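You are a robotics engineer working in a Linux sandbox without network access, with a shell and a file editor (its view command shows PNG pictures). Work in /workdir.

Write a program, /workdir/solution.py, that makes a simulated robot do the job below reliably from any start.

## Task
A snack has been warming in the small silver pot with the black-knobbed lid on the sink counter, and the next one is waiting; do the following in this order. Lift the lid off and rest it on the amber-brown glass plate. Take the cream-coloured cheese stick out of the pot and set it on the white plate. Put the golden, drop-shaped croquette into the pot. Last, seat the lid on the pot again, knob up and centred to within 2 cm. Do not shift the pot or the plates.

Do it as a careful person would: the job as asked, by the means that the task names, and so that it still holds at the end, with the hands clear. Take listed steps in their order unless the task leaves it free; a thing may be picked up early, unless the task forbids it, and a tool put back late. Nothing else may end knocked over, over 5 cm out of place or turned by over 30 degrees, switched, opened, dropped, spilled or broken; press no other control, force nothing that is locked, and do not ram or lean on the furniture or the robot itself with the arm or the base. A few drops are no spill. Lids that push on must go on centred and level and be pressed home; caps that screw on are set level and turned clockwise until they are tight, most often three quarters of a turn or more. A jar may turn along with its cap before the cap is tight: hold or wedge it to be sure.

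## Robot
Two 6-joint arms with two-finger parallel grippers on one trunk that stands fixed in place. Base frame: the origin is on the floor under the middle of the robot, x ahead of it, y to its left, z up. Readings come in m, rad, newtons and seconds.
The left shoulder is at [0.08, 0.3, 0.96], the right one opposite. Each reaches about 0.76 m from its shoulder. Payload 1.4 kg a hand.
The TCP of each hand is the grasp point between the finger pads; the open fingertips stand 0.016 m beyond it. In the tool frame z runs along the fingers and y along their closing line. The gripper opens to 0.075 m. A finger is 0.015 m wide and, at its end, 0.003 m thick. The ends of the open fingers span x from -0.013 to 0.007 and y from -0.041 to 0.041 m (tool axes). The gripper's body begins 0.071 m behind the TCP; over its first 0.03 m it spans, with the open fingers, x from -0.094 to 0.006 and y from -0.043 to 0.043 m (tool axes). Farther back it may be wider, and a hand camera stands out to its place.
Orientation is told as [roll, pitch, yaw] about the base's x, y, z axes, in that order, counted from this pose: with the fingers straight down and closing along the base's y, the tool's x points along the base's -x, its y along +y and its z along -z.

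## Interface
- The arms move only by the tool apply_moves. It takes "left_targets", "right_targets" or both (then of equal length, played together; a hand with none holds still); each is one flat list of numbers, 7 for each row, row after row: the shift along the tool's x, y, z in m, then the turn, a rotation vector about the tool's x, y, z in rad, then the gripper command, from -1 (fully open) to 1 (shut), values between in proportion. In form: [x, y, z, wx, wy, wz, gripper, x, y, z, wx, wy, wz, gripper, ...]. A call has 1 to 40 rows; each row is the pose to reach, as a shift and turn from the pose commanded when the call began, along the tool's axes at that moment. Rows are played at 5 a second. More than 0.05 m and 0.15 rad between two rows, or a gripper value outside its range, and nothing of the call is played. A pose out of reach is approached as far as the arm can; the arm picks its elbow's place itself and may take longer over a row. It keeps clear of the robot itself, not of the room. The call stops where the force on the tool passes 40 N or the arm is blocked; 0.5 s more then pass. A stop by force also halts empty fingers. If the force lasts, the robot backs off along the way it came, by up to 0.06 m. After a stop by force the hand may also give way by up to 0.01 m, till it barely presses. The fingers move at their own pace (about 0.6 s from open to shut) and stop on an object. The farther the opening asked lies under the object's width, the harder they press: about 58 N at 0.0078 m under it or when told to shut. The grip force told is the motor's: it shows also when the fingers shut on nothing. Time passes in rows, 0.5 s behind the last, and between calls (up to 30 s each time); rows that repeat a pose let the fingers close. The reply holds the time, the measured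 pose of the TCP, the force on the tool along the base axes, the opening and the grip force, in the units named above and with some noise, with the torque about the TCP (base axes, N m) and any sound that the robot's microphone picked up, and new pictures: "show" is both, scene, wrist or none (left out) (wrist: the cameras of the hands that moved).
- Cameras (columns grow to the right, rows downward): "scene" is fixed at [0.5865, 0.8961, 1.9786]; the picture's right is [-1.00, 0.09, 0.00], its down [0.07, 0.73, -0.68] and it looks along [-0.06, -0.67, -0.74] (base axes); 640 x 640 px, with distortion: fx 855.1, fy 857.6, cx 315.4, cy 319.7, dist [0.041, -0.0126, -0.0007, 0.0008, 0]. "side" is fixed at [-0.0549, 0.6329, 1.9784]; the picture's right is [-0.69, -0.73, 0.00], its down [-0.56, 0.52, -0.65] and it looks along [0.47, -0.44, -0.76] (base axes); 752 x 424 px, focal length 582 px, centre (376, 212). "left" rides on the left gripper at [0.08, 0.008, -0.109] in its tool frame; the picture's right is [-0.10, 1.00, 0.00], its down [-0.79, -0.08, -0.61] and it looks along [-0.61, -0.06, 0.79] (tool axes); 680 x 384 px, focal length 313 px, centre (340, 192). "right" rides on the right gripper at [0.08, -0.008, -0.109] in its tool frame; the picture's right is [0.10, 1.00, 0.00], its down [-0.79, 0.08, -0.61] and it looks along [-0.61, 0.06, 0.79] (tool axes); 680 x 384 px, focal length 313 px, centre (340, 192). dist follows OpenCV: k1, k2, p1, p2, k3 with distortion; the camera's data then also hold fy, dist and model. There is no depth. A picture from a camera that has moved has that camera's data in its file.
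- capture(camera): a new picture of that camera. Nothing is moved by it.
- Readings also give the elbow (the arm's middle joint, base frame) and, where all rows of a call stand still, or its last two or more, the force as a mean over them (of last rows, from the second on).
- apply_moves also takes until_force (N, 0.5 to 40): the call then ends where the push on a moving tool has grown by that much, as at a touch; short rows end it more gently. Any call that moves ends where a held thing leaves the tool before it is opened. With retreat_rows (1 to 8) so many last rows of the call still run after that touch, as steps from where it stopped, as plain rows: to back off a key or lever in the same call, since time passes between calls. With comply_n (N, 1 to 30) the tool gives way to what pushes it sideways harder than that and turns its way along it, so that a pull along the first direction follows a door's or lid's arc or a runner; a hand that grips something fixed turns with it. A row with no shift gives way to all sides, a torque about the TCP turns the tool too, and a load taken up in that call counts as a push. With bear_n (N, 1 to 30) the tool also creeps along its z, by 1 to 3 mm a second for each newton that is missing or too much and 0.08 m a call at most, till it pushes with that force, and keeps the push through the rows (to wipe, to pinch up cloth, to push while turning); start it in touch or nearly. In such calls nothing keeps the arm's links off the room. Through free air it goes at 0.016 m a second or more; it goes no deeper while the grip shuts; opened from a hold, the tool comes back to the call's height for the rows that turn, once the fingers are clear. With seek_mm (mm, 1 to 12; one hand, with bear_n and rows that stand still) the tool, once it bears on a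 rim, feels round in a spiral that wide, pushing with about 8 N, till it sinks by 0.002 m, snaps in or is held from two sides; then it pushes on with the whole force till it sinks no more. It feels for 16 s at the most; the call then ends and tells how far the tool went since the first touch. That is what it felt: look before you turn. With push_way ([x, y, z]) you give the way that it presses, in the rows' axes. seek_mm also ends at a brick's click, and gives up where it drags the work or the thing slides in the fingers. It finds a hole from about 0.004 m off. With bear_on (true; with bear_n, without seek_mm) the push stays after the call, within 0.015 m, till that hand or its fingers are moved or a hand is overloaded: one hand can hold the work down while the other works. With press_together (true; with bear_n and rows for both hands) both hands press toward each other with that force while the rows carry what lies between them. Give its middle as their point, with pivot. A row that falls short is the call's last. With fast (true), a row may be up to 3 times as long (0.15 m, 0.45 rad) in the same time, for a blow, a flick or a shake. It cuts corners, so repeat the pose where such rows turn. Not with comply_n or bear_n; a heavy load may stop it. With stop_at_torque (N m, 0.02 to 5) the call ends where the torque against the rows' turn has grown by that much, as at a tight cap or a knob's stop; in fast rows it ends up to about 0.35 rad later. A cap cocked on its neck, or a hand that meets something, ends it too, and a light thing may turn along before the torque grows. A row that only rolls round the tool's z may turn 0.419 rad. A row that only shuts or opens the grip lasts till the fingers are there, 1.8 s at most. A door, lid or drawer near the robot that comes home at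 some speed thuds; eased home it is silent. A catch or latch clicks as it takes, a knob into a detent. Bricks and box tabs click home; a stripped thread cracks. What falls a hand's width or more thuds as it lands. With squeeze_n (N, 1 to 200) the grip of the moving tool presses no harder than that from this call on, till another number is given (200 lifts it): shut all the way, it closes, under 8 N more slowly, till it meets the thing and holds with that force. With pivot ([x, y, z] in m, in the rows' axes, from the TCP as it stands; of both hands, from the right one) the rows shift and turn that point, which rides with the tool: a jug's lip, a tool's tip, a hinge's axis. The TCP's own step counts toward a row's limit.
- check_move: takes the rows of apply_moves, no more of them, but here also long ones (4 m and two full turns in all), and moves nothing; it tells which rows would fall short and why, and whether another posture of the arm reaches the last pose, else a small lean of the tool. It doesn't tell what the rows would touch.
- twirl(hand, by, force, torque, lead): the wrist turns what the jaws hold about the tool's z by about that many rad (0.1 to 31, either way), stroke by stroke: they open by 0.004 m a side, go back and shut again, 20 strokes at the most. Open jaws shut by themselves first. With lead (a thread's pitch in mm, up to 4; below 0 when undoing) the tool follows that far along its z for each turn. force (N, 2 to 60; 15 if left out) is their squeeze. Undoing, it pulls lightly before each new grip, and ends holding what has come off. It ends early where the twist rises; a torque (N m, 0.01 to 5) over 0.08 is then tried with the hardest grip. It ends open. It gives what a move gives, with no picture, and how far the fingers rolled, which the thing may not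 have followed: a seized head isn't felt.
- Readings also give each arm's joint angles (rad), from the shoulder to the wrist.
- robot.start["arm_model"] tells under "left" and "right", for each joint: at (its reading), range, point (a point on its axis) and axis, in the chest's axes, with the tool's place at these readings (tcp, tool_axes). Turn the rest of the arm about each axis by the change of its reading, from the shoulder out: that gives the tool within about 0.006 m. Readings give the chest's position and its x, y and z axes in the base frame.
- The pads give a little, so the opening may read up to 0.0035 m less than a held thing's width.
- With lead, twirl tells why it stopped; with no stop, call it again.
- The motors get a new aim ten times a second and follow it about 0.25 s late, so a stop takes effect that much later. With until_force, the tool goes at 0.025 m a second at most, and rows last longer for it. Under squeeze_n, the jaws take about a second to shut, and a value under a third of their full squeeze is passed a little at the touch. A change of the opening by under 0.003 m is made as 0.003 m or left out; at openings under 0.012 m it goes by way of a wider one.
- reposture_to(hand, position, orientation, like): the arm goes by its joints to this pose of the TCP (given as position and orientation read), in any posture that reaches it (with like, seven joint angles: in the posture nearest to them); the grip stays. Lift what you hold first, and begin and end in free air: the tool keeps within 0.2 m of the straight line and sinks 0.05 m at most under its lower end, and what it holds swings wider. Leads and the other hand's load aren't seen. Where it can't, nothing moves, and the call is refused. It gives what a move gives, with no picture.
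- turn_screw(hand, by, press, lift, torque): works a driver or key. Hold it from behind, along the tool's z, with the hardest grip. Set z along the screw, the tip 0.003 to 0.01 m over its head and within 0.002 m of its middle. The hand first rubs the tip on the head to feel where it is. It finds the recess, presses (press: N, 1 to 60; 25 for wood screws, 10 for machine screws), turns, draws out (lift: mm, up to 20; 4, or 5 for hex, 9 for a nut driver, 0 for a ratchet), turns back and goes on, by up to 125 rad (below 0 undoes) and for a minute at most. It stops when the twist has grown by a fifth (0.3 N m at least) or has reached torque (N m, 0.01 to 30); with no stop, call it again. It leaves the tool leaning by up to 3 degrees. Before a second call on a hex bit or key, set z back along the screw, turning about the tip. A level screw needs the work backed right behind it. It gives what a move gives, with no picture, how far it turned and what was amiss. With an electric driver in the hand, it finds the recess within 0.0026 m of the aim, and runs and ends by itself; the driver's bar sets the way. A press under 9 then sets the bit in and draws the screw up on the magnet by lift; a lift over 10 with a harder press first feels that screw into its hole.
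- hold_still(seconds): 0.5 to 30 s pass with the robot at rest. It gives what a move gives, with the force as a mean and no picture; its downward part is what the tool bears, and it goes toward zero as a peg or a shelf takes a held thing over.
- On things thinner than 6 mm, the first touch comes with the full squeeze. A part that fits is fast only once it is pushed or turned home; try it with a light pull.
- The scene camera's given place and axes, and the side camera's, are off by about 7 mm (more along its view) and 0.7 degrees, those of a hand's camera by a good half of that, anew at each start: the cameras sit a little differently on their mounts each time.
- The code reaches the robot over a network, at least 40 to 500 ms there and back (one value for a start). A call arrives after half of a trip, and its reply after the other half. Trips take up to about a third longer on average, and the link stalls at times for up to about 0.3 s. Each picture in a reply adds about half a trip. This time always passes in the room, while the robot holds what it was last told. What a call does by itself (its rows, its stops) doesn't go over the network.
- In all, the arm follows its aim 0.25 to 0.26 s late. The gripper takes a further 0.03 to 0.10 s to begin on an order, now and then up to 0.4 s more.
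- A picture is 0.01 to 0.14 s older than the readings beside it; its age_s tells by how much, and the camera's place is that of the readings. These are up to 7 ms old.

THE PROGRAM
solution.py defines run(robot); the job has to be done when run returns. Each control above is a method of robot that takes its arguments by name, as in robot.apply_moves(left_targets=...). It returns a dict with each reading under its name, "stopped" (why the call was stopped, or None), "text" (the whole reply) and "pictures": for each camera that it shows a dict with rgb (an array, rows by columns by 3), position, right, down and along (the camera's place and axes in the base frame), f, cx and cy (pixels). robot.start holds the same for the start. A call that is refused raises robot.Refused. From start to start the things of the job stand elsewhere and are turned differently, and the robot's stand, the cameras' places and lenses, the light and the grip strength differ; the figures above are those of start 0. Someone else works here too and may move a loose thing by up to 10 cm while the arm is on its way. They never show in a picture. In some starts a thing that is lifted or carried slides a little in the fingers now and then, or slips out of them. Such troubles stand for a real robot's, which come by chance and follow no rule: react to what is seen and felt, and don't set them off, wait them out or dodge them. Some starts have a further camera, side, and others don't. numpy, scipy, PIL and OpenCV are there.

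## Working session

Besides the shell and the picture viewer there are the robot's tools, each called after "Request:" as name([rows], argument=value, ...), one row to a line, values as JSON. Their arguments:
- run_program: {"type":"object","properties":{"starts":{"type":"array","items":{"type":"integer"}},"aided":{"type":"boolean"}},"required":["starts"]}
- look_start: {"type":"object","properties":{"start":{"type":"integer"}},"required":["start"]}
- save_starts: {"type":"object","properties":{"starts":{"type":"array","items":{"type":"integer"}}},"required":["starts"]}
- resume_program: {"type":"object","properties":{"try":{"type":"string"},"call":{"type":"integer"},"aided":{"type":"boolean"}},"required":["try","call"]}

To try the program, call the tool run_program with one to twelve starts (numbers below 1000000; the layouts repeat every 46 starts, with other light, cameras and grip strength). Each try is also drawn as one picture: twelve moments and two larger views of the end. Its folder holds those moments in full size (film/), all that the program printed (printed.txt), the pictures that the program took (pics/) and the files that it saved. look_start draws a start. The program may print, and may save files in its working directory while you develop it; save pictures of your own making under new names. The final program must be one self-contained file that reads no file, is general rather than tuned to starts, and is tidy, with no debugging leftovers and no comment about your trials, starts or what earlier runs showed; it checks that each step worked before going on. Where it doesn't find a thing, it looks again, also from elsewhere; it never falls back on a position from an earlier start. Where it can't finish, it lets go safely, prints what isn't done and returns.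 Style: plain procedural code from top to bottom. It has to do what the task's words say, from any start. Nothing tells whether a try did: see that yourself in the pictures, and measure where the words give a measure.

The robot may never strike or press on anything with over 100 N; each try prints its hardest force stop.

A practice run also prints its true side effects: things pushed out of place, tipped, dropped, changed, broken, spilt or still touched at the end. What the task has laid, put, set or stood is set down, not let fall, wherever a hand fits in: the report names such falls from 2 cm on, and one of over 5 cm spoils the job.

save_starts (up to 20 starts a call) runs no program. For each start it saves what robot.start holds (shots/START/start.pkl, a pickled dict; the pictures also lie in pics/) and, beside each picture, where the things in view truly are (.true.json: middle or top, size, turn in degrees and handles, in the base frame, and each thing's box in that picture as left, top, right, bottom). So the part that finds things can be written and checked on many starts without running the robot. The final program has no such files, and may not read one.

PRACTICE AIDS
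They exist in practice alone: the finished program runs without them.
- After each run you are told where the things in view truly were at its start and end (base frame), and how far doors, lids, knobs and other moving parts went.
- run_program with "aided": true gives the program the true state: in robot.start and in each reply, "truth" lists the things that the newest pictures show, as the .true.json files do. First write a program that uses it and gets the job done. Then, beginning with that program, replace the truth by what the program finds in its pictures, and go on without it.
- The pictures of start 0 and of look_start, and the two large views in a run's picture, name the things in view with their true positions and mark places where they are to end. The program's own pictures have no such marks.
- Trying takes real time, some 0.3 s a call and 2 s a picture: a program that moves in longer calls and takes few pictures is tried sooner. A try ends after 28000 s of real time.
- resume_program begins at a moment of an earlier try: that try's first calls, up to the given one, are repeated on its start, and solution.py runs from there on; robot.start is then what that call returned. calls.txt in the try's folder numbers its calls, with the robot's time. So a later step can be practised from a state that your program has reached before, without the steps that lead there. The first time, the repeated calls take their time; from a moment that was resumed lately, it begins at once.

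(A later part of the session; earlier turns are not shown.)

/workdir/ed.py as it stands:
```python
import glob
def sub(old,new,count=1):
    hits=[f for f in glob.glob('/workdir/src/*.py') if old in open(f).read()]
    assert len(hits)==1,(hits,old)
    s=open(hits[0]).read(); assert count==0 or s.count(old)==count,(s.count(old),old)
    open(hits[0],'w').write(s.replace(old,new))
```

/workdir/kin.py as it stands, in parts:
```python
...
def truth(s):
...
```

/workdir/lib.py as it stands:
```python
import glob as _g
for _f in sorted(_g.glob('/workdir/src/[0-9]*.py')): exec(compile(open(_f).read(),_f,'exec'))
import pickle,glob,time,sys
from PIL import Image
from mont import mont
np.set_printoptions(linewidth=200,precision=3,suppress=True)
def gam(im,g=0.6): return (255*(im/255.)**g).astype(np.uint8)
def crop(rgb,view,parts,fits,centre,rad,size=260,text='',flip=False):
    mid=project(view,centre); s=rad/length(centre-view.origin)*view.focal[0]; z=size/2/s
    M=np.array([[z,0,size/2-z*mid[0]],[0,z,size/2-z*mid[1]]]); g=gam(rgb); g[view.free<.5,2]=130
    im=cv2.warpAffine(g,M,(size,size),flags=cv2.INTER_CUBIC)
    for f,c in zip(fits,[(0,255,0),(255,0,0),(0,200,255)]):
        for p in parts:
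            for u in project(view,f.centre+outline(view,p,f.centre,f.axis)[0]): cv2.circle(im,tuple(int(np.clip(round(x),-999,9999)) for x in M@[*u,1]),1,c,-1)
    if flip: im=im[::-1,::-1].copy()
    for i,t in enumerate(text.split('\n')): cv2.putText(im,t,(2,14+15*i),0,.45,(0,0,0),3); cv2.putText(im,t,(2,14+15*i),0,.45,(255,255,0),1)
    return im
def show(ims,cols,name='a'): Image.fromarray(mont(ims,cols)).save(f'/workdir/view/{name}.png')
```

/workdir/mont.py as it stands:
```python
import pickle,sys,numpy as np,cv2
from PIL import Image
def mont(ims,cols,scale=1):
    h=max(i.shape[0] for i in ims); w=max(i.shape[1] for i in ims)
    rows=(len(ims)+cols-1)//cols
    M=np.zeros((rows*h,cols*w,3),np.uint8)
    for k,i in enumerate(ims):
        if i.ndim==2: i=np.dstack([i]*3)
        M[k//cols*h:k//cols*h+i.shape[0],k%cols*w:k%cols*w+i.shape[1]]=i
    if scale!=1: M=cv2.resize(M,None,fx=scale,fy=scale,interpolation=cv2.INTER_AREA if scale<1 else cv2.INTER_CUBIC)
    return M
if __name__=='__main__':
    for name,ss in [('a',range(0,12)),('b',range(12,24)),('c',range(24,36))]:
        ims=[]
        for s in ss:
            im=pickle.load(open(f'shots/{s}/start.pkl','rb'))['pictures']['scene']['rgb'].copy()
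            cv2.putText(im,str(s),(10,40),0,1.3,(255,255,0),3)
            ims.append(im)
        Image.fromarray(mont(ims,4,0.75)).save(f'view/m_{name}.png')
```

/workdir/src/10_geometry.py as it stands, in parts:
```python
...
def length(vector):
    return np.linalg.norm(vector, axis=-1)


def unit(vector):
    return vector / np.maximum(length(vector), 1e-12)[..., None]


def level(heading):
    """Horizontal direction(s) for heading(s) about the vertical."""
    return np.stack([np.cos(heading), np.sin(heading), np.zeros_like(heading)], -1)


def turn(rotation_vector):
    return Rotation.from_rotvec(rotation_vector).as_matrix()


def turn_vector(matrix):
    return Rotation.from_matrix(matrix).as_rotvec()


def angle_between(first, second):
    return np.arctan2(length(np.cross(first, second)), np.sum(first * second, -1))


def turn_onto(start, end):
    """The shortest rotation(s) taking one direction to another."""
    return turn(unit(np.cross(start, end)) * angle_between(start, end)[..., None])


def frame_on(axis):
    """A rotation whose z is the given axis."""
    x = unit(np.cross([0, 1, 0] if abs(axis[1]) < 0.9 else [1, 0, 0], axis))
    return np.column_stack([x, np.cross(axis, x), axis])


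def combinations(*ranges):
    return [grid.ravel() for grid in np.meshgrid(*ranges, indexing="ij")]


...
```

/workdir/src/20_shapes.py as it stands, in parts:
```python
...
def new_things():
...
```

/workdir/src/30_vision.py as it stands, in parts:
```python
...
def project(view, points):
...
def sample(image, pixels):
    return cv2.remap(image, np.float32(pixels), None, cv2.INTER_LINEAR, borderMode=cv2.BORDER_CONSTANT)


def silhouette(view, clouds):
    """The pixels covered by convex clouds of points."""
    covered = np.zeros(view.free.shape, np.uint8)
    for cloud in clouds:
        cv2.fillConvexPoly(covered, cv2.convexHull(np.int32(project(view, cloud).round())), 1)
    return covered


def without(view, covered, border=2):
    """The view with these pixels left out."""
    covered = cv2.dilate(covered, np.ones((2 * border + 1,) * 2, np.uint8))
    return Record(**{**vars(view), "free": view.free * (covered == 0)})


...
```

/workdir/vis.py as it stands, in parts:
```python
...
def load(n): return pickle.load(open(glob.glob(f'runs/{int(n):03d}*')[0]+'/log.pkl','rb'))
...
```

View /workdir/view/a.png

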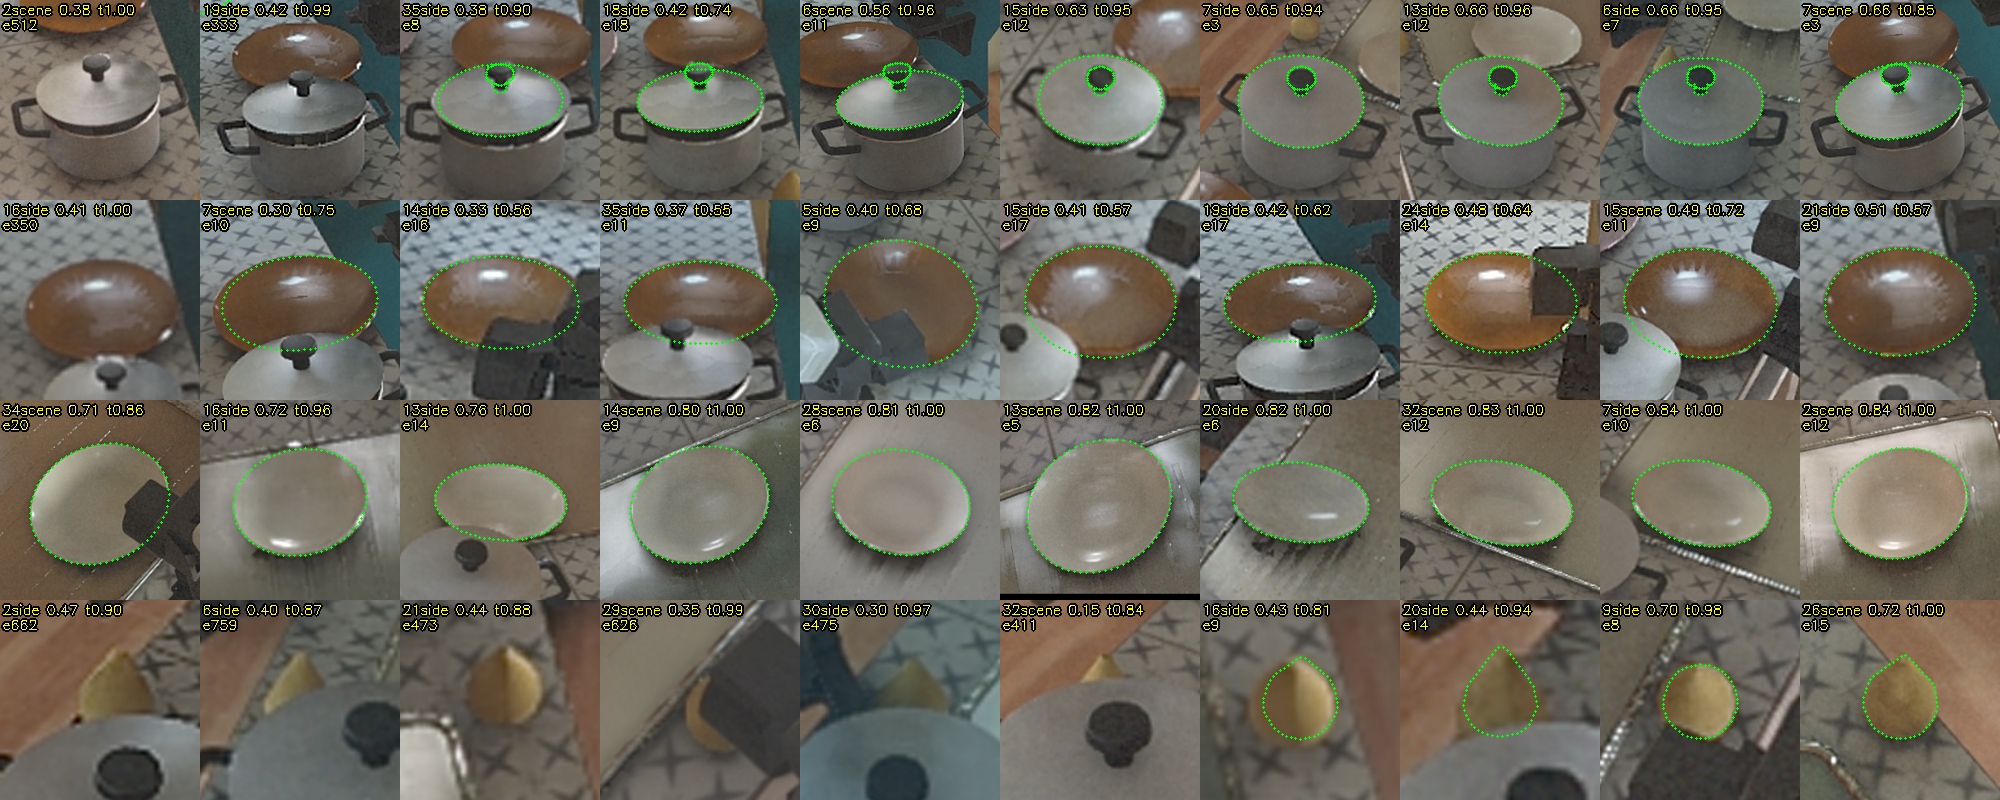

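```bash
cd /workdir && cat > src/40_arms.py <<'E'
# -------------------------------------------------------------------------------------------------- arms

OPEN = 0.075
FINGERS_DOWN = np.diag([-1.0, 1.0, -1.0])
SHOULDER_OFFSET, UPPER_ARM, FOREARM, WRIST_LINK, ELBOW_OFFSET = 0.02, 0.264, 0.2523, 0.0738, 0.2401
WRIST_TO_TCP = np.array([0.0438, 0.0, 0.1666])
LONGEST_SPAN = 0.511
# The hand truly stands turned against its readings by a small twist about this point of the tool.
TWIST_PIVOT = np.array([0.066, 0.0, -0.11])
# Along a finger: the tool's z, the x of its back and its thickness. Its front lies at x = 6.
FINGER = np.array([(-60, -58, 27), (-35, -40, 18), (-9, -25, 7.7), (8, -13, 4.3), (16.8, -5, 2.7)])


def hand_axes(heading, pitch):
    """Tool axes with the fingers swung forward from straight down by the pitch, closing horizontally."""
    return turn(np.multiply.outer(heading, UP)) @ turn(np.multiply.outer(pitch, [0, -1, 0])) @ FINGERS_DOWN


def twisted(position, axes, twist):
    turned = axes @ turn(twist)
    return position + (axes - turned) @ TWIST_PIVOT, turned


def true_pose(arm):
    return twisted(*arm.reading, arm.twist)


def bearing(arm, point):
    return np.arctan2(point[1] - arm.base[1], point[0] - arm.base[0])


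def take_readings(arm, reply):
    arm.reading = (np.array(reply[arm.side + "_position"], float),
                   Rotation.from_euler("xyz", reply[arm.side + "_orientation"]).as_matrix() @ FINGERS_DOWN)
    arm.gap = reply[arm.side + "_finger_gap"]


def new_arm(start, side):
    arm = Record(side=side, base=np.array([0.06, 0.3 if side == "left" else -0.3, 0.96]), opening=OPEN, load=None,
                 twist=np.zeros(3), twist_doubt=np.diag(np.radians([1.5, 4.0, 1.5]) ** 2), mounts=[], parked=False)
    take_readings(arm, start)
    position, axes = arm.command = arm.goal = arm.reading
    view = new_view(start["pictures"][side])
    arm.lens_origin, arm.lens_axes = (view.origin - position) @ axes, view.axes @ axes
    return arm


def spare_reach(arm, positions, axes):
    """How much farther the arm could stretch in each pose; negative where it cannot take the pose."""
    positions, axes = twisted(positions, axes, -arm.twist)
    wrist = positions - axes @ WRIST_TO_TCP - arm.base
    outward, fingers = unit(wrist * [1, 1, 0]), axes[..., 2]
    pitch = np.arctan2((fingers * outward).sum(-1), -fingers[..., 2])
    ahead = length(wrist[..., :2]) - SHOULDER_OFFSET - WRIST_LINK * np.sin(pitch)
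    above = wrist[..., 2] + WRIST_LINK * np.cos(pitch)
    span = np.hypot(ahead, above)
    elbow = np.arccos(np.clip((span ** 2 - UPPER_ARM ** 2 - FOREARM ** 2) / (2 * UPPER_ARM * FOREARM), -1, 1))
    shoulder = np.arctan2(ahead, above) - np.arctan2(FOREARM * np.sin(elbow), UPPER_ARM + FOREARM * np.cos(elbow))
    wrist_bend = np.pi - pitch - shoulder - elbow - ELBOW_OFFSET
    wrist_swing = (fingers * np.cross(UP, outward)).sum(-1)
    roll = angle_between(-np.cos(pitch)[..., None] * outward - np.sin(pitch)[..., None] * UP, axes[..., 0])
    allowed = (elbow < 2.7) & (shoulder > -1.4) & (abs(wrist_bend) < 1.48) & (abs(wrist_swing) < 0.9) & (roll < 1.98)
    return np.where(allowed, LONGEST_SPAN - span, -1.0)


def leaned_into_reach(arm, positions, axes):
    """The same tool axes, swung outward just as far as each position needs."""
    hinges = np.cross(unit((positions - arm.base) * [1, 1, 0]), UP)
    leaned, pending = axes.copy(), np.arange(len(axes))
    for angle in np.radians(np.arange(0, 60)):
        trial = turn(angle * hinges[pending]) @ axes[pending]
        reached = spare_reach(arm, positions[pending], trial) > 0.003
        leaned[pending[reached]] = trial[reached]
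        pending = pending[~reached]
        if not len(pending):
            break
    return leaned


def play(job, arm, positions, axes, **options):
    """Send one row for each pose. Raises RuntimeError if the move is cut short."""
    for first in range(0, len(positions), 40):
        origin, frame = arm.command
        places, turns = positions[first:first + 40], axes[first:first + 40]
        rows = np.column_stack([(places - origin) @ frame, turn_vector(frame.T @ turns),
                                np.full(len(places), 1 - 2 * arm.opening / OPEN)])
        reply = job.robot.apply_moves(**{arm.side + "_targets": rows.ravel().tolist()}, **options)
        take_readings(arm, reply)
        arm.command = places[-1], turns[-1]
        if reply["stopped"] or "out of reach" in reply["text"]:
            arm.command = arm.goal = arm.reading
            raise RuntimeError(f"the {arm.side} hand stopped short: {reply['stopped'] or 'out of reach'}")


def follow(job, arm, positions, axes, pace):
    """Move smoothly through true poses, by at most `pace` a row."""
    positions, axes = twisted(np.array(positions), np.array(axes), -arm.twist)
    arm.goal, arm.parked = (positions[-1], axes[-1]), False
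    positions, turns = np.vstack([arm.command[0], positions]), Rotation.from_matrix([arm.command[1], *axes])
    legs = np.maximum(length(np.diff(positions, axis=0)) / pace, (turns[:-1].inv() * turns[1:]).magnitude() / 0.11)
    marks = np.append(0, np.cumsum(legs + 1e-6))
    share = np.linspace(0, 1, int(1.5 * marks[-1]) + 3)[1:]
    stops = np.minimum(share ** 2 * (3 - 2 * share), 1) * marks[-1]
    play(job, arm, np.column_stack([np.interp(stops, marks, values) for values in positions.T]),
         Slerp(marks, turns)(stops).as_matrix())


def settle(job, arm, tolerance=0.0012):
    """The soft joints come to rest short of their command: lead it on until the readings are at the goal."""
    for _ in range(5):
        miss, askew = arm.goal[0] - arm.reading[0], turn_vector(arm.goal[1] @ arm.reading[1].T)
        position, axes = arm.command[0] + 0.8 * miss, turn(0.6 * askew) @ arm.command[1]
        if length(miss) < tolerance or length(position - arm.goal[0]) > 0.02:
            return
        play(job, arm, np.array([position]), np.array([axes]))


def set_opening(job, arm, opening, rows=3, **options):
    arm.opening = opening
    play(job, arm, np.array([arm.command[0]] * rows), np.array([arm.command[1]] * rows), **options)


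E
cat > src/50_planning.py <<'E'
# ---------------------------------------------------------------------------------------------- planning

def distance_to(thing, points):
    offsets = points - thing.centre
    height = offsets @ thing.axis
    radius = np.sqrt(np.maximum((offsets ** 2).sum(-1) - height ** 2, 0))
    return thing.distances[np.clip(np.int32(1000 * height + 150.5), 0, 299), np.clip(np.int32(1000 * radius), 0, 199)]


def distance_to_handles(pot, points):
    beyond = abs(abs((points - pot.centre) @ turn(pot.heading * UP)) - HANDLE_MIDDLE) - HANDLE_HALF_SIZE
    return length(np.maximum(beyond, 0))


def finger_edges(gap, heights):
    """Points on the three long edges of each finger, in the tool's frame."""
    back, thickness = (np.interp(heights, FINGER[:, 0], FINGER[:, column]) for column in (1, 2))
    front, inside = np.full(len(heights), 6), np.full(len(heights), 500 * gap)
    edges = np.vstack([np.column_stack([x, y, heights])
                       for x, y in ((front, inside), (front, inside + thickness), (back, inside))]) / 1000
    return [edges, edges * [1, -1, 1]]


def hand_spheres(arm, gap):
    """Centres and radii of spheres that stand for the fingers, the hand's front, and the camera on its stalk."""
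    camera = arm.lens_origin - 0.006 * arm.lens_axes[2]
    groups = [(np.vstack(finger_edges(gap, np.linspace(-60, 16.8, 14))), 0.0),
              (np.column_stack(combinations([-0.012], [-0.03, 0, 0.03], np.arange(-0.22, -0.07, 0.02))), 0.02),
              (np.linspace(camera * [0, 1, 1], camera, 6), 0.008), (camera[None], 0.018)]
    return np.vstack([centres for centres, _ in groups]), np.concatenate([[r] * len(centres) for centres, r in groups])


def clearance(job, arm, positions, axes, gap, carried=None, cargo=np.zeros((0, 3))):
    """For each pose, the least distance from the hand and its cargo points to the counter and the things on it."""
    centres, radii = hand_spheres(arm, gap)
    points = positions[:, None] + np.vstack([centres, cargo]) @ axes.transpose(0, 2, 1)
    room = points[..., 2] - COUNTER
    for thing in vars(job.things).values():
        if thing.centre is not None and thing is not carried:
            room = np.minimum(room, distance_to(thing, points))
            if thing is job.things.pot:
                room = np.minimum(room, distance_to_handles(thing, points))
    return (room - np.append(radii, np.zeros(len(cargo)))).min(1)


def cheapest_pose(job, arm, positions, axes, costs, gap, carried=None, limit=30.0):
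    """The pose that best combines its own cost, room to spare and an easy stretch; None if none is under the limit."""
    spare = spare_reach(arm, positions, axes)
    costs = np.where(spare > 0, costs + (np.maximum(0.016 - spare, 0) / 0.01) ** 2, np.inf)
    order, best = np.argsort(costs), None
    for first in range(0, len(order), 100):
        batch = order[first:first + 100]
        batch = batch[costs[batch] < limit]
        if not len(batch):
            break
        room = clearance(job, arm, positions[batch], axes[batch], gap, carried)
        totals = np.where(room > 0.002, costs[batch] + (np.maximum(0.012 - room, 0) / 0.004) ** 2, np.inf)
        if totals.min() < limit:
            limit, index = totals.min(), batch[totals.argmin()]
            best = Record(position=positions[index], axes=axes[index], cost=limit)
    return best


def grasp_options(job, arm, thing):
    """For each pitch and each place along the thing, the best grasp that closes across its axis."""
    swerves = np.radians(np.arange(-48, 49, 6))
    for rank, grip_at in enumerate(thing.grips):
        positions = np.tile(thing.centre + grip_at * thing.axis, (len(swerves), 1))
        lever = abs(grip_at) * length(thing.axis[:2])
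        for pitch in np.radians(np.arange(12, 90, 4)):
            unrolled = hand_axes(bearing(arm, thing.centre) + swerves, pitch)
            fingers = unrolled[..., 2]
            closing = unit(np.cross(thing.axis, fingers))
            closing *= np.where((closing * unrolled[..., 1]).sum(1) < 0, -1, 1)[:, None]
            costs = ((swerves / 0.4) ** 2 + ((pitch - 0.5) / 0.8) ** 2 + angle_between(closing, unrolled[..., 1]) ** 2
                     + 0.3 * rank + 60 * lever)
            axes = np.stack([np.cross(closing, fingers), closing, fingers], -1)
            grasp = cheapest_pose(job, arm, positions, axes, costs, thing.width + GRASP_ROOM)
            if grasp:
                yield Record(arm=arm, grip_at=grip_at, **vars(grasp))


def load_of(thing, position, axes):
    """The thing as it lies in the frame of a tool with this pose."""
    return Record(thing=thing, centre=(thing.centre - position) @ axes, axis=thing.axis @ axes)


def plan_placing(job, arm, load, target, limit=30.0):
    """The best pose of the hand in which its load just rests on the target."""
    thing, outward = load.thing, bearing(arm, target.centre)
    swerves, pitches = combinations(np.radians(np.arange(-40, 41, 8)), np.radians(np.arange(10, 90, 5)))
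    free = hand_axes(outward + swerves, pitches)
    pointing = free @ load.axis
    middling = np.isclose(pitches, np.radians(45))
    axes = np.concatenate([(turn_onto(pointing, UP) @ free)[middling], free,
                           turn_onto(pointing, unit(pointing * [1, 1, 0])) @ free])
    costs = (np.concatenate([swerves[middling], swerves, swerves]) / 0.4) ** 2
    costs += np.interp(np.degrees(angle_between(axes @ load.axis, UP)), *np.transpose(thing.tilt_costs))
    axes, costs = axes[costs < limit], costs[costs < limit]
    steps = np.linspace(-target.leeway, target.leeway, 9)
    spots = np.column_stack(combinations(steps, steps, [0])) if thing.small else np.zeros((1, 3))
    spots = spots[length(spots) <= target.leeway] @ turn(outward * UP).T
    skins = (thing.skin @ frame_on(load.axis).T) @ axes.transpose(0, 2, 1) + spots[:, None, None]
    floor = np.interp(1000 * length(skins[..., :2]), *np.transpose(target.floor)) / 1000
    centres = target.centre + spots[:, None] + (floor - skins[..., 2]).max(-1)[..., None] * UP
    return cheapest_pose(job, arm, (centres - axes @ load.centre).reshape(-1, 3), np.tile(axes, (len(spots), 1, 1)),
                         (costs + (length(spots)[:, None] / 0.028) ** 2).ravel(), thing.width + RELEASE_ROOM, thing, limit)


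def plan_grasp(job, arms, thing, target):
    """The grasp that serves best both to take the thing and to set it down on the target."""
    best, limit = None, 30.0
    for grasp in sorted((grasp for arm in arms for grasp in grasp_options(job, arm, thing)), key=lambda g: g.cost):
        if grasp.cost < limit:
            placing = plan_placing(job, grasp.arm, load_of(thing, grasp.position, grasp.axes), target, limit - grasp.cost)
            if placing:
                best, limit = grasp, grasp.cost + placing.cost
    if best is None:
        raise RuntimeError(f"no way to take the {thing.name} to the {target.name}")
    return best


def travel(job, arm, position, axes):
    """Go to a pose along a straight track, rising over whatever stands in the way of the hand or its load."""
    start, start_axes = twisted(*arm.goal, arm.twist)
    count = int(max(length(position - start) / 0.015, length(turn_vector(start_axes.T @ axes)) / 0.1)) + 2
    line = np.linspace(start, position, count)
    turns = Slerp([0, 1], Rotation.from_matrix([start_axes, axes]))(np.linspace(0, 1, count)).as_matrix()
    index, lift = combinations(np.arange(count), np.arange(0, 0.2, 0.01))
    raised = line[index] + lift[:, None] * UP
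    cargo = (arm.load.thing, arm.load.centre + arm.load.thing.skin @ frame_on(arm.load.axis).T) if arm.load else ()
    room = clearance(job, arm, raised, leaned_into_reach(arm, raised, turns[index]), arm.gap, *cargo).reshape(count, -1)
    wanted = np.minimum.reduce([np.full(count, 0.022), room[0, 0] - 0.003 + 0.4 * length(line - start),
                                room[-1, 0] - 0.003 + 0.4 * length(line - position)])
    lifts = ((room < wanted[:, None]) * (lift.reshape(count, -1) + 0.01)).max(1)
    lifts = (lifts - np.maximum(length((line[:, None] - line)[..., :2]) - 0.03, 0)).max(1)
    raised = line + lifts[:, None] * UP
    follow(job, arm, [*raised, position], [*leaned_into_reach(arm, raised, turns), axes], 0.025 if arm.load else 0.04)


def shift_straight(job, arm, position, axes):
    """Go slowly along a straight line, with the fingers swung outward only where the reach demands it."""
    line = np.linspace(twisted(*arm.goal, arm.twist)[0], position, 7)[1:]
    follow(job, arm, line, [*leaned_into_reach(arm, line[:-1], np.array([axes] * 5)), axes], 0.012)


def reachable_pose(arm, position, axes):
    return position, leaned_into_reach(arm, position[None], axes[None])[0]


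def viewpoint(job, arm, point, distance, slope, swerve=0.0):
    """A free pose from which the hand's camera sees the point from about this distance and downward slope."""
    distances, slopes = combinations(distance + np.arange(-0.04, 0.6, 0.02), np.radians(np.arange(10, 76, 3)))
    heading = bearing(arm, point) + swerve
    lenses = point - distances[:, None] * (np.outer(np.cos(slopes), level(heading)) - np.outer(np.sin(slopes), UP))
    axes = hand_axes(heading, np.radians(66) - slopes)
    positions = lenses - axes @ arm.lens_origin
    usable = (spare_reach(arm, positions, axes) > 0.008) & (clearance(job, arm, positions, axes, OPEN) > 0.045)
    if not usable.any():
        raise RuntimeError(f"the {arm.side} hand finds no place to look from")
    best = np.where(usable, ((distances - distance) / 0.1) ** 2 + ((slopes - slope) / 0.2) ** 2, np.inf).argmin()
    return positions[best], axes[best]


def raise_over_counter(job, arm):
    """Bring the hand up close to the body, clear of the counter's edge, and then to its resting place."""
    position = arm.reading[0]
    heading = bearing(arm, position)
    risen = arm.base + min(length((position - arm.base)[:2]), 0.3) * level(heading) + 0.09 * UP
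    if position[2] < risen[2]:
        follow(job, arm, *zip(reachable_pose(arm, risen, hand_axes(heading, 0.3))), 0.04)
    follow(job, arm, [arm.base + RESTING_PLACE], [hand_axes(0.0, RESTING_PITCH)], 0.04)
    arm.parked = True


def park(job, arm):
    if not arm.parked:
        travel(job, arm, arm.base + RESTING_PLACE, hand_axes(0.0, RESTING_PITCH))
        arm.parked = True


E
python - <<'E'
from ed import sub
sub("OPEN = 0.075\n","OPEN, GRASP_ROOM, RELEASE_ROOM = 0.075, 0.028, 0.014\nRESTING_PLACE, RESTING_PITCH = np.array([0.2, 0.0, 0.14]), 0.55\n")
sub("grip_at=0.036, width=0.032, squeeze=40","grips=[0.036], width=0.032, squeeze=40, small=False, tilt_costs=[(0, 0), (4, 4), (10, 99)]")
sub("grip_at=0.027, width=0.032, squeeze=5","grips=[0.018, 0.025, 0.031, 0, -0.015], width=0.032, squeeze=5, small=True,\n                        tilt_costs=[(0, 0), (6, 3), (12, 99), (75, 99), (84, 4), (90, 2), (96, 4), (105, 99)]")
sub("grip_at=0.0, width=0.044, squeeze=5","grips=[0.0], width=0.044, squeeze=5, small=True,\n                            tilt_costs=[(0, 0), (20, 1), (90, 2), (180, 6)]")
sub("floor=[(0, 4)], heading=0.0","floor=[(65, 4), (66, 75)], leeway=0.032, heading=0.0")
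sub("floor=floor)","floor=floor, leeway=0.04)")
E
cat > src/60_looking.py <<'E'
# ----------------------------------------------------------------------------------------------- looking

def mount_error(arm, view):
    """Where the open fingertips appear against where they should: the camera sits off by the opposite."""
    if arm.gap > OPEN - 0.001 and sum(found.score > 0.7 for found in arm.mounts) < 3:
        tips = [Record(cloud=cloud, samples=70, colour="black", contrast=DARKER, band=(-0.0115, 1))
                for cloud in finger_edges(OPEN, np.array([16.8, 8, -9, -20]))]
        arm.mounts.append(find(view, tips, np.zeros(3), (0.012, 0.012), lean=0.002))
    best = max([0.55] + [found.score for found in arm.mounts])
    return np.median([found.centre for found in arm.mounts if found.score > best - 0.1] or [np.zeros(3)], axis=0)


def hand_view(job, arm):
    """A new picture of the hand's camera, placed where that truly is, with the fingers left out."""
    view = new_view(job.robot.capture(camera=arm.side)["pictures"][arm.side])
    axes = view.axes.T @ arm.lens_axes
    arm.reading = view.origin - axes @ arm.lens_origin, axes
    view.origin, view.axes = arm.lens_origin, arm.lens_axes
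    view.origin = arm.lens_origin - mount_error(arm, view)
    fingers = finger_edges(arm.gap, np.array([17, -9])) + finger_edges(arm.gap, np.array([-9, -60]))
    body = np.column_stack(combinations([0.006, -0.094], [-0.065, 0.065], [-0.059, -0.1]))
    view = without(view, silhouette(view, fingers + [body]))
    position, axes = true_pose(arm)
    view.origin, view.axes = position + axes @ view.origin, view.axes @ axes.T
    return view


def fixed_views(job):
    return [new_view(job.robot.capture(camera=name)["pictures"][name])
            for name in ("scene", "side") if name in job.robot.start["pictures"]]


def at_height(view, point, height):
    """The point moved along its line of sight to this height."""
    return view.origin + (point - view.origin) * (height - view.origin[2]) / (point[2] - view.origin[2])


def learn_twist(arm, view, found, height):
    """Refine the hand's twist by the height at which a thing of known height appears, and correct the sighting."""
    position, axes = true_pose(arm)
    pivot = position + axes @ TWIST_PIVOT
    slope = np.cross(found.centre - pivot, UP) @ axes
    noise = 0.0025 ** 2 + (0.02 * (view.origin[2] - height)) ** 2
    arm.twist_doubt += np.radians(0.2) ** 2 * np.eye(3)
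    variance = slope @ arm.twist_doubt @ slope + noise
    miss = height - found.centre[2]
    if miss ** 2 < 12 * variance:
        gain = arm.twist_doubt @ slope / variance
        arm.twist, arm.twist_doubt = arm.twist + gain * miss, arm.twist_doubt - np.outer(gain, gain) * variance
        correction = turn(axes @ gain * miss)
        found.centre, found.axis = pivot + correction @ (found.centre - pivot), correction @ found.axis
        view.origin, view.axes = pivot + correction @ (view.origin - pivot), view.axes @ correction.T


def note_handles(view, pot, centre):
    """Add this view's evidence on how the pot is turned: its handles are darker than what is beside them."""
    headings = np.linspace(0, np.pi, 45, endpoint=False)
    bars = np.vstack([HANDLE * [x, y, 1] for x in (1, -1) for y in (1, -1)])
    pixels = project(view, centre + bars @ turn(np.outer(-headings, UP)))
    radius = 0.009 * view.focal[0] / length(centre - view.origin)
    light = view.image[..., 0].copy()
    ridges = cv2.morphologyEx(light, cv2.MORPH_BLACKHAT, np.ones((2 * int(radius) + 1,) * 2, np.uint8))
    pot.handle_votes = pot.handle_votes + np.minimum(sample(ridges * view.free, pixels), 0.7).mean(1)
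    pot.heading = headings[pot.handle_votes.argmax()]


E
python - <<'E'
from ed import sub
sub("leeway=0.032, heading=0.0","leeway=0.032, heading=0.0, handle_votes=0.0")
E
cat > src/70_task.py <<'E'
def sight(job, arm, thing, spread, learn=True):
    view = hand_view(job, arm)
    found = find(view, thing.parts, thing.centre, spread, (thing.axis,), 0.1 if thing is job.things.lid else 0.05)
    if found.score < 0.25:
        raise RuntimeError(f"the {thing.name} is not seen")
    if learn:
        learn_twist(arm, view, found, thing.height)
    thing.centre = found.centre
    if thing is job.things.lid:
        thing.axis = found.axis
    return view


def inspect(job, arm, thing):
    arm.opening = OPEN
    travel(job, arm, *viewpoint(job, arm, thing.centre + (0.06 if thing is job.things.pot else 0) * UP, 0.28, 0.65))
    return sight(job, arm, thing, (0.06, 0.04))


def pick(job, arm, thing, target):
    grasp = plan_grasp(job, [arm], thing, target)
    arm.opening = thing.width + GRASP_ROOM
    travel(job, arm, *reachable_pose(arm, grasp.position - 0.05 * grasp.axes[:, 2], grasp.axes))
    for _ in range(2):
        sight(job, arm, thing, (0.02, 0.015), False)
        shift_straight(job, arm, thing.centre + grasp.grip_at * thing.axis, grasp.axes)
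        settle(job, arm)
    set_opening(job, arm, 0.0, 7, squeeze_n=thing.squeeze)
    arm.load = load_of(thing, *true_pose(arm))
    hand_view(job, arm)


def place(job, arm, thing, target):
    p = plan_placing(job, arm, arm.load, target)
    travel(job, arm, *reachable_pose(arm, p.position + 0.03 * UP, p.axes))
    position, axes = true_pose(arm)
    thing.centre, thing.axis = position + axes @ arm.load.centre, axes @ arm.load.axis
    sight(job, arm, thing, (0.015, 0.015), False)
    fixed_views(job)
    arm.load = load_of(thing, *true_pose(arm))
    p = plan_placing(job, arm, arm.load, target)
    shift_straight(job, arm, p.position + 0.002 * UP, p.axes)
    settle(job, arm)
    hand_view(job, arm)
    set_opening(job, arm, thing.width + RELEASE_ROOM)
    position, axes = true_pose(arm)
    thing.centre, thing.axis = position + axes @ arm.load.centre, axes @ arm.load.axis
    thing.height = thing.centre[2]
    arm.load = None
    shift_straight(job, arm, *reachable_pose(arm, p.position - 0.05 * p.axes[:, 2], p.axes))
    sight(job, arm, thing, (0.02, 0.015), False)


def run(robot):
    job = Record(robot=robot, things=new_things(), arms=[new_arm(robot.start, side) for side in ("left", "right")])
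    things = job.things
    for arm in job.arms:
        raise_over_counter(job, arm)
    views = fixed_views(job)
    for thing in (things.lid, things.amber, things.white, things.croquette):
        found, view = max(((find(view, thing.parts, np.array([0.5, 0, thing.height]), (0.85, 0.015), lean=0.07), view) for view in views), key=lambda x: x[0].score)
        thing.centre = at_height(view, found.centre, thing.height)
        if thing is things.lid:
            things.pot.centre = thing.centre * [1, 1, 0] + COUNTER * UP
            note_handles(view, things.pot, things.pot.centre)
    arm = plan_grasp(job, job.arms, things.lid, things.amber).arm
    inspect(job, arm, things.amber)
    inspect(job, arm, things.lid)
    things.pot.centre = things.lid.centre - 0.0845 * UP
    pick(job, arm, things.lid, things.amber)
    place(job, arm, things.lid, things.amber)
    for a in [arm] + [b for b in job.arms if b is not arm]:
        inspect(job, a, things.pot)
        for d, s in ((0.25, 0.9), (0.2, 0.4), (0.2, 0.2)):
            travel(job, a, *viewpoint(job, a, things.pot.centre + 0.07 * UP, d, s))
            hand_view(job, a)
        park(job, a)
    fixed_views(job)
    inspect(job, arm, things.pot)
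    pick(job, arm, things.lid, things.pot)
    place(job, arm, things.lid, things.pot)
    inspect(job, arm, things.lid)
    park(job, arm)
    fixed_views(job)
E
cat > src/dev.py <<'E'


# ================= development wrapper (never in the final file)
import pickle as _pk, traceback as _tb, sys as _sys, time as _time
np.set_printoptions(linewidth=220, precision=4, suppress=True)
_D = Record(lines=[], pics=[], finds=[], truth={}, job=None, calls=0)
def _log(*a): _D.lines.append(' '.join(str(x) for x in a))
def _who():
    f = _sys._getframe(2); n = []
    while f and f.f_code.co_name != 'run':
        if f.f_code.co_name[0] not in '_<' and f.f_code.co_name not in ('play', 'follow', 'wrapped', 'hand_view'): n.append(f.f_code.co_name)
        f = f.f_back
    return '/'.join(n[::-1][-3:])
def _truth(r):
    T = {}
    for t in r.get('truth') or []:
        n = t['name']
        if n == 'side plate': n = 'amber' if max(t['size']) > 0.17 else 'white'
        T[{'small pot': 'pot', 'small pot lid': 'lid', 'curd cheese stick': 'stick', 'chicken croquette': 'croquette'}.get(n, n)] = t
    for n, t in T.items():
        o = _D.truth.get(n)
        if n in ('pot', 'lid', 'stick', 'croquette', 'amber', 'white') and (o is None or length(np.subtract(o['centre'], t['centre'])) > 0.0009 or abs(o['tilt'] - t['tilt']) > 0):
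            _log('      TRUE', n, t['centre'], 'tilt', t['tilt'], 'yaw', t['yaw'], t.get('handles', ''))
    _D.truth.update(T); return T
class _Robot:
    def __init__(s, r): s.r = r; s.start = dict(r.start); s.Refused = r.Refused; _truth(r.start); s.start.pop('truth', None)
    def capture(s, camera):
        r = s.r.capture(camera=camera); _D.calls += 1; _log(f'#{_D.calls} pic{len(_D.pics)}', camera, _who()); T = _truth(r)
        arm = [a for a in (_D.job.arms if _D.job else []) if a.side == camera]
        _D.pics.append(dict(camera=camera, pic=r['pictures'][camera], truth=dict(_D.truth), shown=list(T), who=_who(), arm=_pk.loads(_pk.dumps({k: v for k, v in vars(arm[0]).items() if k != 'load'})) if arm else None))
        r['pictures'][camera]['_n'] = len(_D.pics) - 1
        return r
    def apply_moves(s, **k):
        r = s.r.apply_moves(**k); _D.calls += 1; _D.last = r
        if r['stopped'] or 'out of reach' in r['text'] or 'sound' in r['text'] or 'heard' in r['text']:
            _log('   !!', r['stopped'], [l for l in r['text'].split('\n') if not l.startswith(('left_', 'right_', 'chest', 'time_s')) and 'joints allow' not in l])
        return r
    def __getattr__(s, n): return getattr(s.r, n)
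_play, _find, _run, _new_view, _plan_grasp, _learn = play, find, run, new_view, plan_grasp, learn_twist
def new_view(p):
    v = _new_view(p); v.n = p.get('_n', -1); return v
def play(job, arm, positions, axes, **o):
    _D.job = job
    try: _play(job, arm, positions, axes, **o)
    finally:
        r = _D.last; p, R = true_pose(arm)
        _log(f"#{_D.calls} t={r['time_s']:.0f}", arm.side[0], _who(), len(positions), 'at', p, 'pitch %.0f' % np.degrees(np.arccos(-R[2, 2])), 'miss', (1000 * (arm.reading[0] - arm.goal[0])).round(1),
             'lead', (1000 * (arm.command[0] - arm.goal[0])).round(1), 'F', r[arm.side + '_ft_force'], 'gap', arm.gap, r[arm.side + '_gripper_force'])
def find(view, parts, near, spread, axes=(UP,), lean=0.1):
    t = _time.process_time(); f = _find(view, parts, near, spread, axes, lean)
    n = [k for k, th in vars(_D.job.things).items() if any(p is parts[0] for p in th.parts)] or ['fingers' if parts[0].colour == 'black' else 'other']; n = n[0]; e = ''
    if n in _D.truth:
        e = 'err', (1000 * (f.centre + {'lid': .0175, 'pot': .0375, 'croquette': .01, 'stick': 0}.get(n, -.0105) * f.axis - _D.truth[n]['centre'])).round(1)
    _log(f'    find{len(_D.finds)} pic{view.n}', n, '%.2f' % f.score, f.centre, 'axis', np.round(f.axis, 2), *e, '%.1fs' % (_time.process_time() - t))
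    _D.finds.append(dict(pic=view.n, name=n, origin=view.origin, cam_axes=view.axes, free=np.packbits(view.free > .5), near=near, spread=spread, axes=axes, lean=lean, found=Record(**vars(f)), who=_who()))
    return f
def plan_grasp(job, arms, thing, target):
    t = _time.process_time(); g = _plan_grasp(job, arms, thing, target)
    _log('    plan', thing.name, '->', target.name, g.arm.side, 'cost %.1f pitch %.0f grip %.3f' % (g.cost, np.degrees(np.arccos(-g.axes[2, 2])), g.grip_at), 'handles %.0f' % np.degrees(job.things.pot.heading), '%.1fs' % (_time.process_time() - t)); return g
def learn_twist(arm, *a):
    _learn(arm, *a); _log('    twist', arm.side, np.degrees(arm.twist).round(1))
def run(robot):
    global print
    _print = print
    def print(*a): _log('SAY', *a); _print(*a)
    try: _run(_Robot(robot))
    except Exception: _log(_tb.format_exc()); _print(_tb.format_exc()[-400:])
    finally:
        open('log.txt', 'w').write('\n'.join(_D.lines) + '\n')
        for p in _D.pics: p['pic'] = dict(p['pic'], rgb=cv2.imencode('.png', p['pic']['rgb'])[1])
        _pk.dump(dict(pics=_D.pics, finds=_D.finds), open('log.pkl', 'wb'))
E
cat > build.sh <<'E'
#!/bin/bash
cd /workdir; cat src/[0-9]*.py "$@" > solution.py; python -c "import ast;ast.parse(open('solution.py').read())" && wc -l solution.py
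E
chmod +x build.sh; ./build.sh src/dev.py
cat > t_plan.py <<'E'
from lib import *
from kin import truth
def setup(s):
    st=pickle.load(open(f'shots/{s}/start.pkl','rb')); T=truth(s)
    job=Record(robot=None,things=new_things(),arms=[new_arm(st,x) for x in ('left','right')]); th=job.things
    y=np.radians(T['pot']['yaw']); th.pot.heading=y
    T.setdefault('stick',{'centre':list(np.array(T['pot']['centre'])+.02*level(y+np.pi/2))})
    for n,t in vars(th).items(): t.centre=np.array(list(T[n[:4] if n=='croquette' else n]['centre'][:2])+[t.height])
    return job
if __name__=='__main__':
  for s in range(36):
    job=setup(s); th=job.things; row=[]; t0=time.time()
    for a,b in ((th.lid,th.amber),(th.stick,th.white),(th.croquette,th.pot),(th.lid,th.pot)):
        try:
            g=plan_grasp(job,job.arms,a,b); L=load_of(a,g.position,g.axes); p=plan_placing(job,g.arm,L,b)
            c1=clearance(job,g.arm,g.position[None],g.axes[None],a.width+GRASP_ROOM)[0]; c2=clearance(job,g.arm,p.position[None],p.axes[None],a.width+RELEASE_ROOM,a)[0]
            a.centre,a.axis=p.position+p.axes@L.centre,p.axes@L.axis
            row.append('%s p%2.0f/%2.0f c%4.1f/%4.1f r%2.0f/%2.0f off%2.0f t%2.0f'%(g.arm.side[0],np.degrees(np.arccos(-g.axes[2,2])),np.degrees(np.arccos(-p.axes[2,2])),g.cost,p.cost,c1*1000,c2*1000,1000*length((a.centre-b.centre)[:2]),np.degrees(angle_between(a.axis,UP))))
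        except RuntimeError as e: row.append('%-38s'%'NONE'); a.centre=b.centre+.02*UP
    print('%2d'%s,' | '.join(row),'%.1fs'%(time.time()-t0))
E
python t_plan.py
```

```text
879 solution.py
 0 r p64/64 c 1.0/ 0.0 r 9/13 off 0 t 0 | l p64/64 c 8.7/ 0.7 r 3/34 off20 t 0 | l p48/48 c 6.1/ 8.9 r 2/ 2 off24 t 0 | r p64/64 c 1.0/ 0.0 r 9/23 off 0 t 0 1.4s
 1 r p64/64 c 1.0/ 0.0 r 9/13 off 0 t 0 | l p48/48 c 2.8/ 1.0 r 6/52 off20 t 0 | r p52/45 c 5.4/ 5.7 r 3/ 3 off16 t 7 | r p64/64 c 1.0/ 0.0 r 9/23 off 0 t 0 1.7s
 2 r p64/64 c 1.0/ 0.0 r 9/13 off 0 t 0 | l p48/48 c 2.8/ 0.3 r 6/53 off10 t 0 | r p52/45 c 5.4/ 5.7 r 3/ 3 off16 t 7 | r p64/64 c 1.0/ 0.0 r 9/27 off 0 t 0 1.8s
 3 r p64/64 c 1.0/ 0.0 r 9/13 off 0 t 0 | r p52/52 c 1.8/ 0.0 r 9/53 off 0 t 0 | r p52/20 c 5.4/ 5.2 r 3/ 4 off 0 t32 | r p64/64 c 1.0/ 0.0 r 9/15 off 0 t 0 2.1s
 4 r p64/64 c 1.0/ 0.0 r 9/13 off 0 t 0 | l p44/44 c 2.3/ 0.1 r 7/52 off10 t 0 | r p52/45 c 5.4/ 5.7 r 3/ 3 off16 t 7 | r p64/64 c 1.0/ 0.0 r 9/24 off 0 t 0 1.7s
 5 r p64/64 c 1.0/ 0.0 r 9/13 off 0 t 0 | l p60/60 c 7.0/ 1.5 r 3/47 off30 t 0 | NONE                                   | r p64/64 c 1.0/ 0.0 r 9/32 off 0 t 0 0.9s
 6 r p64/64 c 1.0/ 0.0 r 9/13 off 0 t 0 | l p48/48 c 3.4/ 0.0 r 6/53 off 0 t 0 | r p48/48 c 6.2/ 8.3 r 2/ 2 off24 t 0 | r p64/64 c 1.0/ 0.0 r 9/26 off 0 t 0 1.4s
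 7 r p64/64 c 1.0/ 0.0 r 9/12 off 0 t 0 | l p56/56 c 5.6/ 0.0 r 4/26 off 0 t 0 | r p52/45 c 5.4/ 5.7 r 3/ 3 off16 t 7 | r p64/64 c 1.0/ 0.0 r 9/23 off 0 t 0 2.0s
 8 r p64/64 c 1.0/ 0.0 r 9/13 off 0 t 0 | l p44/44 c 2.7/ 0.1 r 7/52 off10 t 0 | r p52/35 c 5.5/ 5.2 r 3/ 4 off16 t17 | r p64/64 c 1.0/ 0.0 r 9/26 off 0 t 0 2.2s
 9 r p64/64 c 1.0/ 0.0 r 9/13 off 0 t 0 | l p48/48 c 3.2/ 0.0 r 6/53 off 0 t 0 | l p48/48 c 6.1/ 7.2 r 2/ 2 off24 t 0 | r p64/64 c 1.0/ 0.0 r 9/20 off 0 t 0 1.5s
10 r p64/64 c 1.0/ 0.0 r 9/13 off 0 t 0 | l p44/44 c 2.0/ 0.0 r 8/52 off 0 t 0 | r p52/20 c 5.4/ 5.2 r 3/ 4 off 0 t32 | r p64/64 c 1.0/ 0.0 r 9/16 off 0 t 0 3.3s
11 r p64/64 c 1.0/ 0.0 r 9/13 off 0 t 0 | l p48/48 c 3.8/ 0.0 r 5/53 off 0 t 0 | r p52/45 c 6.3/ 5.7 r 3/ 3 off16 t 7 | r p64/64 c 1.0/ 0.0 r 9/22 off 0 t 0 1.6s
12 r p64/64 c 1.0/ 0.0 r 9/13 off 0 t 0 | l p48/48 c 3.7/ 0.0 r 6/53 off 0 t 0 | r p52/45 c 5.4/ 5.7 r 3/ 3 off16 t 7 | r p64/64 c 1.0/ 0.0 r 9/18 off 0 t 0 2.0s
13 r p64/64 c 1.0/ 0.0 r 9/13 off 0 t 0 | l p48/48 c 3.0/ 0.1 r 6/32 off10 t 0 | l p52/45 c 5.4/ 5.7 r 3/ 3 off16 t 7 | r p64/64 c 1.0/ 0.0 r 9/34 off 0 t 0 1.2s
14 r p64/64 c 1.0/ 0.0 r 9/13 off 0 t 0 | r p76/80 c11.3/ 7.3 r 2/ 5 off40 t 4 | r p52/35 c 5.4/ 6.4 r 3/ 4 off18 t17 | r p64/64 c 1.0/ 0.0 r 9/14 off 0 t 0 2.5s
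15 r p64/64 c 1.0/ 0.0 r 9/13 off 0 t 0 | l p60/60 c 7.1/ 1.4 r 2/46 off30 t 0 | r p52/45 c 5.4/ 6.3 r 3/ 3 off24 t 7 | r p64/64 c 1.0/ 0.0 r 9/15 off 0 t 0 2.1s
16 l p64/64 c 1.0/ 0.0 r 9/11 off 0 t 0 | l p32/32 c 1.7/ 0.3 r 8/51 off10 t 0 | l p52/30 c 5.4/ 5.1 r 3/ 4 off 8 t22 | l p64/64 c 1.0/ 0.0 r 9/28 off 0 t 0 1.3s
17 r p64/64 c 1.0/ 0.0 r 9/13 off 0 t 0 | l p56/56 c 6.1/ 0.6 r 3/54 off20 t 0 | r p52/35 c 5.4/ 5.2 r 3/ 4 off16 t17 | r p64/64 c 1.0/ 0.0 r 9/23 off 0 t 0 2.3s
18 r p64/64 c 1.0/ 0.0 r 9/13 off 0 t 0 | l p40/40 c 2.5/ 0.1 r 9/52 off10 t 0 | l p52/35 c 5.4/ 5.2 r 3/ 4 off16 t17 | r p64/64 c 1.0/ 0.0 r 9/35 off 0 t 0 2.3s
19 r p64/64 c 1.0/ 0.0 r 9/13 off 0 t 0 | l p60/60 c 7.0/ 1.2 r 3/46 off30 t 0 | r p52/45 c 7.9/ 5.7 r 3/ 3 off16 t 7 | r p64/64 c 1.0/ 0.0 r 9/29 off 0 t 0 1.9s
20 r p64/64 c 1.0/ 0.0 r 9/13 off 0 t 0 | l p48/48 c 2.8/ 0.0 r 6/53 off 0 t 0 | l p52/45 c 5.4/ 6.2 r 3/ 3 off16 t 7 | r p64/64 c 1.0/ 0.0 r 9/30 off 0 t 0 1.4s
21 r p64/64 c 1.0/ 0.0 r 9/13 off 0 t 0 | l p48/48 c 3.1/ 0.0 r 6/53 off 0 t 0 | r p52/35 c 5.4/ 5.2 r 3/ 4 off16 t17 | r p64/64 c 1.0/ 0.0 r 9/24 off 0 t 0 2.3s
22 r p64/64 c 1.0/ 0.0 r 9/13 off 0 t 0 | l p48/48 c 3.0/ 0.0 r 6/44 off 0 t 0 | NONE                                   | r p64/64 c 1.0/ 0.0 r 9/19 off 0 t 0 0.8s
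23 r p64/64 c 1.4/ 0.0 r 9/13 off 0 t 0 | l p64/64 c 8.0/ 0.9 r 3/30 off20 t 0 | l p52/45 c 5.4/ 5.7 r 3/ 3 off16 t 7 | r p64/64 c 1.0/ 0.1 r 9/36 off 0 t 0 1.4s
24 r p64/64 c 1.0/ 0.0 r 9/13 off 0 t 0 | l p44/44 c 2.3/ 0.1 r 7/52 off10 t 0 | r p52/30 c 5.4/ 5.1 r 3/ 4 off 8 t22 | r p64/64 c 1.0/ 0.0 r 9/31 off 0 t 0 2.4s
25 r p64/64 c 1.0/ 0.0 r 9/12 off 0 t 0 | l p44/44 c 3.1/ 0.0 r 7/52 off 0 t 0 | r p52/30 c 5.4/ 5.1 r 3/ 4 off 8 t22 | r p64/64 c 1.0/ 0.0 r 9/41 off 0 t 0 2.9s
26 r p64/64 c 1.0/ 0.0 r 9/13 off 0 t 0 | l p52/52 c 4.9/ 0.5 r 4/53 off20 t 0 | l p52/45 c 5.4/ 5.7 r 3/ 3 off16 t 7 | r p64/64 c 1.0/ 0.0 r 9/25 off 0 t 0 1.7s
27 r p64/64 c 1.0/ 0.0 r 9/13 off 0 t 0 | l p60/60 c 7.2/ 0.1 r 2/44 off10 t 0 | r p52/45 c 7.0/ 5.7 r 3/ 3 off16 t 7 | r p64/64 c 1.0/ 0.0 r 9/25 off 0 t 0 1.7s
28 r p64/64 c 1.0/ 0.0 r 9/13 off 0 t 0 | l p40/40 c 2.5/ 0.0 r 9/52 off 0 t 0 | l p52/45 c 5.4/ 5.7 r 3/ 3 off16 t 7 | r p64/64 c 1.0/ 0.0 r 9/31 off 0 t 0 1.3s
29 r p64/64 c 1.0/ 0.0 r 9/13 off 0 t 0 | l p48/48 c 3.4/ 0.3 r 6/53 off10 t 0 | l p52/45 c 5.4/ 6.5 r 3/ 2 off16 t 7 | r p64/64 c 1.0/ 0.0 r 9/22 off 0 t 0 1.3s
30 l p64/64 c 1.0/ 0.0 r 9/11 off 0 t 0 | l p32/32 c 1.3/ 0.1 r 9/51 off 0 t 0 | l p52/30 c 5.4/ 5.1 r 3/ 4 off 8 t22 | l p64/64 c 1.0/ 0.0 r 9/41 off 0 t 0 1.2s
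31 r p64/64 c 1.1/ 0.0 r 9/12 off 0 t 0 | NONE                                   | NONE                                   | r p64/64 c 1.0/ 0.0 r 9/12 off 0 t 0 0.9s
32 r p64/64 c 1.0/ 0.0 r 9/12 off 0 t 0 | l p48/48 c 2.8/ 0.2 r 6/53 off10 t 0 | r p52/45 c 5.4/ 5.7 r 3/ 3 off16 t 7 | r p64/64 c 1.0/ 0.0 r 9/23 off 0 t 0 1.9s
33 r p64/64 c 1.0/ 0.0 r 9/13 off 0 t 0 | l p64/64 c10.0/ 0.0 r 2/34 off 0 t 0 | NONE                                   | r p64/64 c 1.0/ 0.0 r 9/13 off 0 t 0 1.2s
34 r p64/64 c 1.0/ 0.0 r 9/13 off 0 t 0 | l p48/48 c 3.0/ 0.0 r 6/53 off 0 t 0 | r p52/45 c 5.4/ 5.7 r 3/ 3 off16 t 7 | r p64/64 c 1.0/ 0.0 r 9/25 off 0 t 0 1.7s
35 r p64/64 c 1.0/ 0.0 r 9/13 off 0 t 0 | l p48/48 c 3.6/ 0.6 r 5/21 off20 t 0 | l p48/48 c 6.1/ 8.5 r 2/ 2 off24 t 0 | r p64/64 c 1.0/ 0.0 r 9/28 off 0 t 0 1.2s
```

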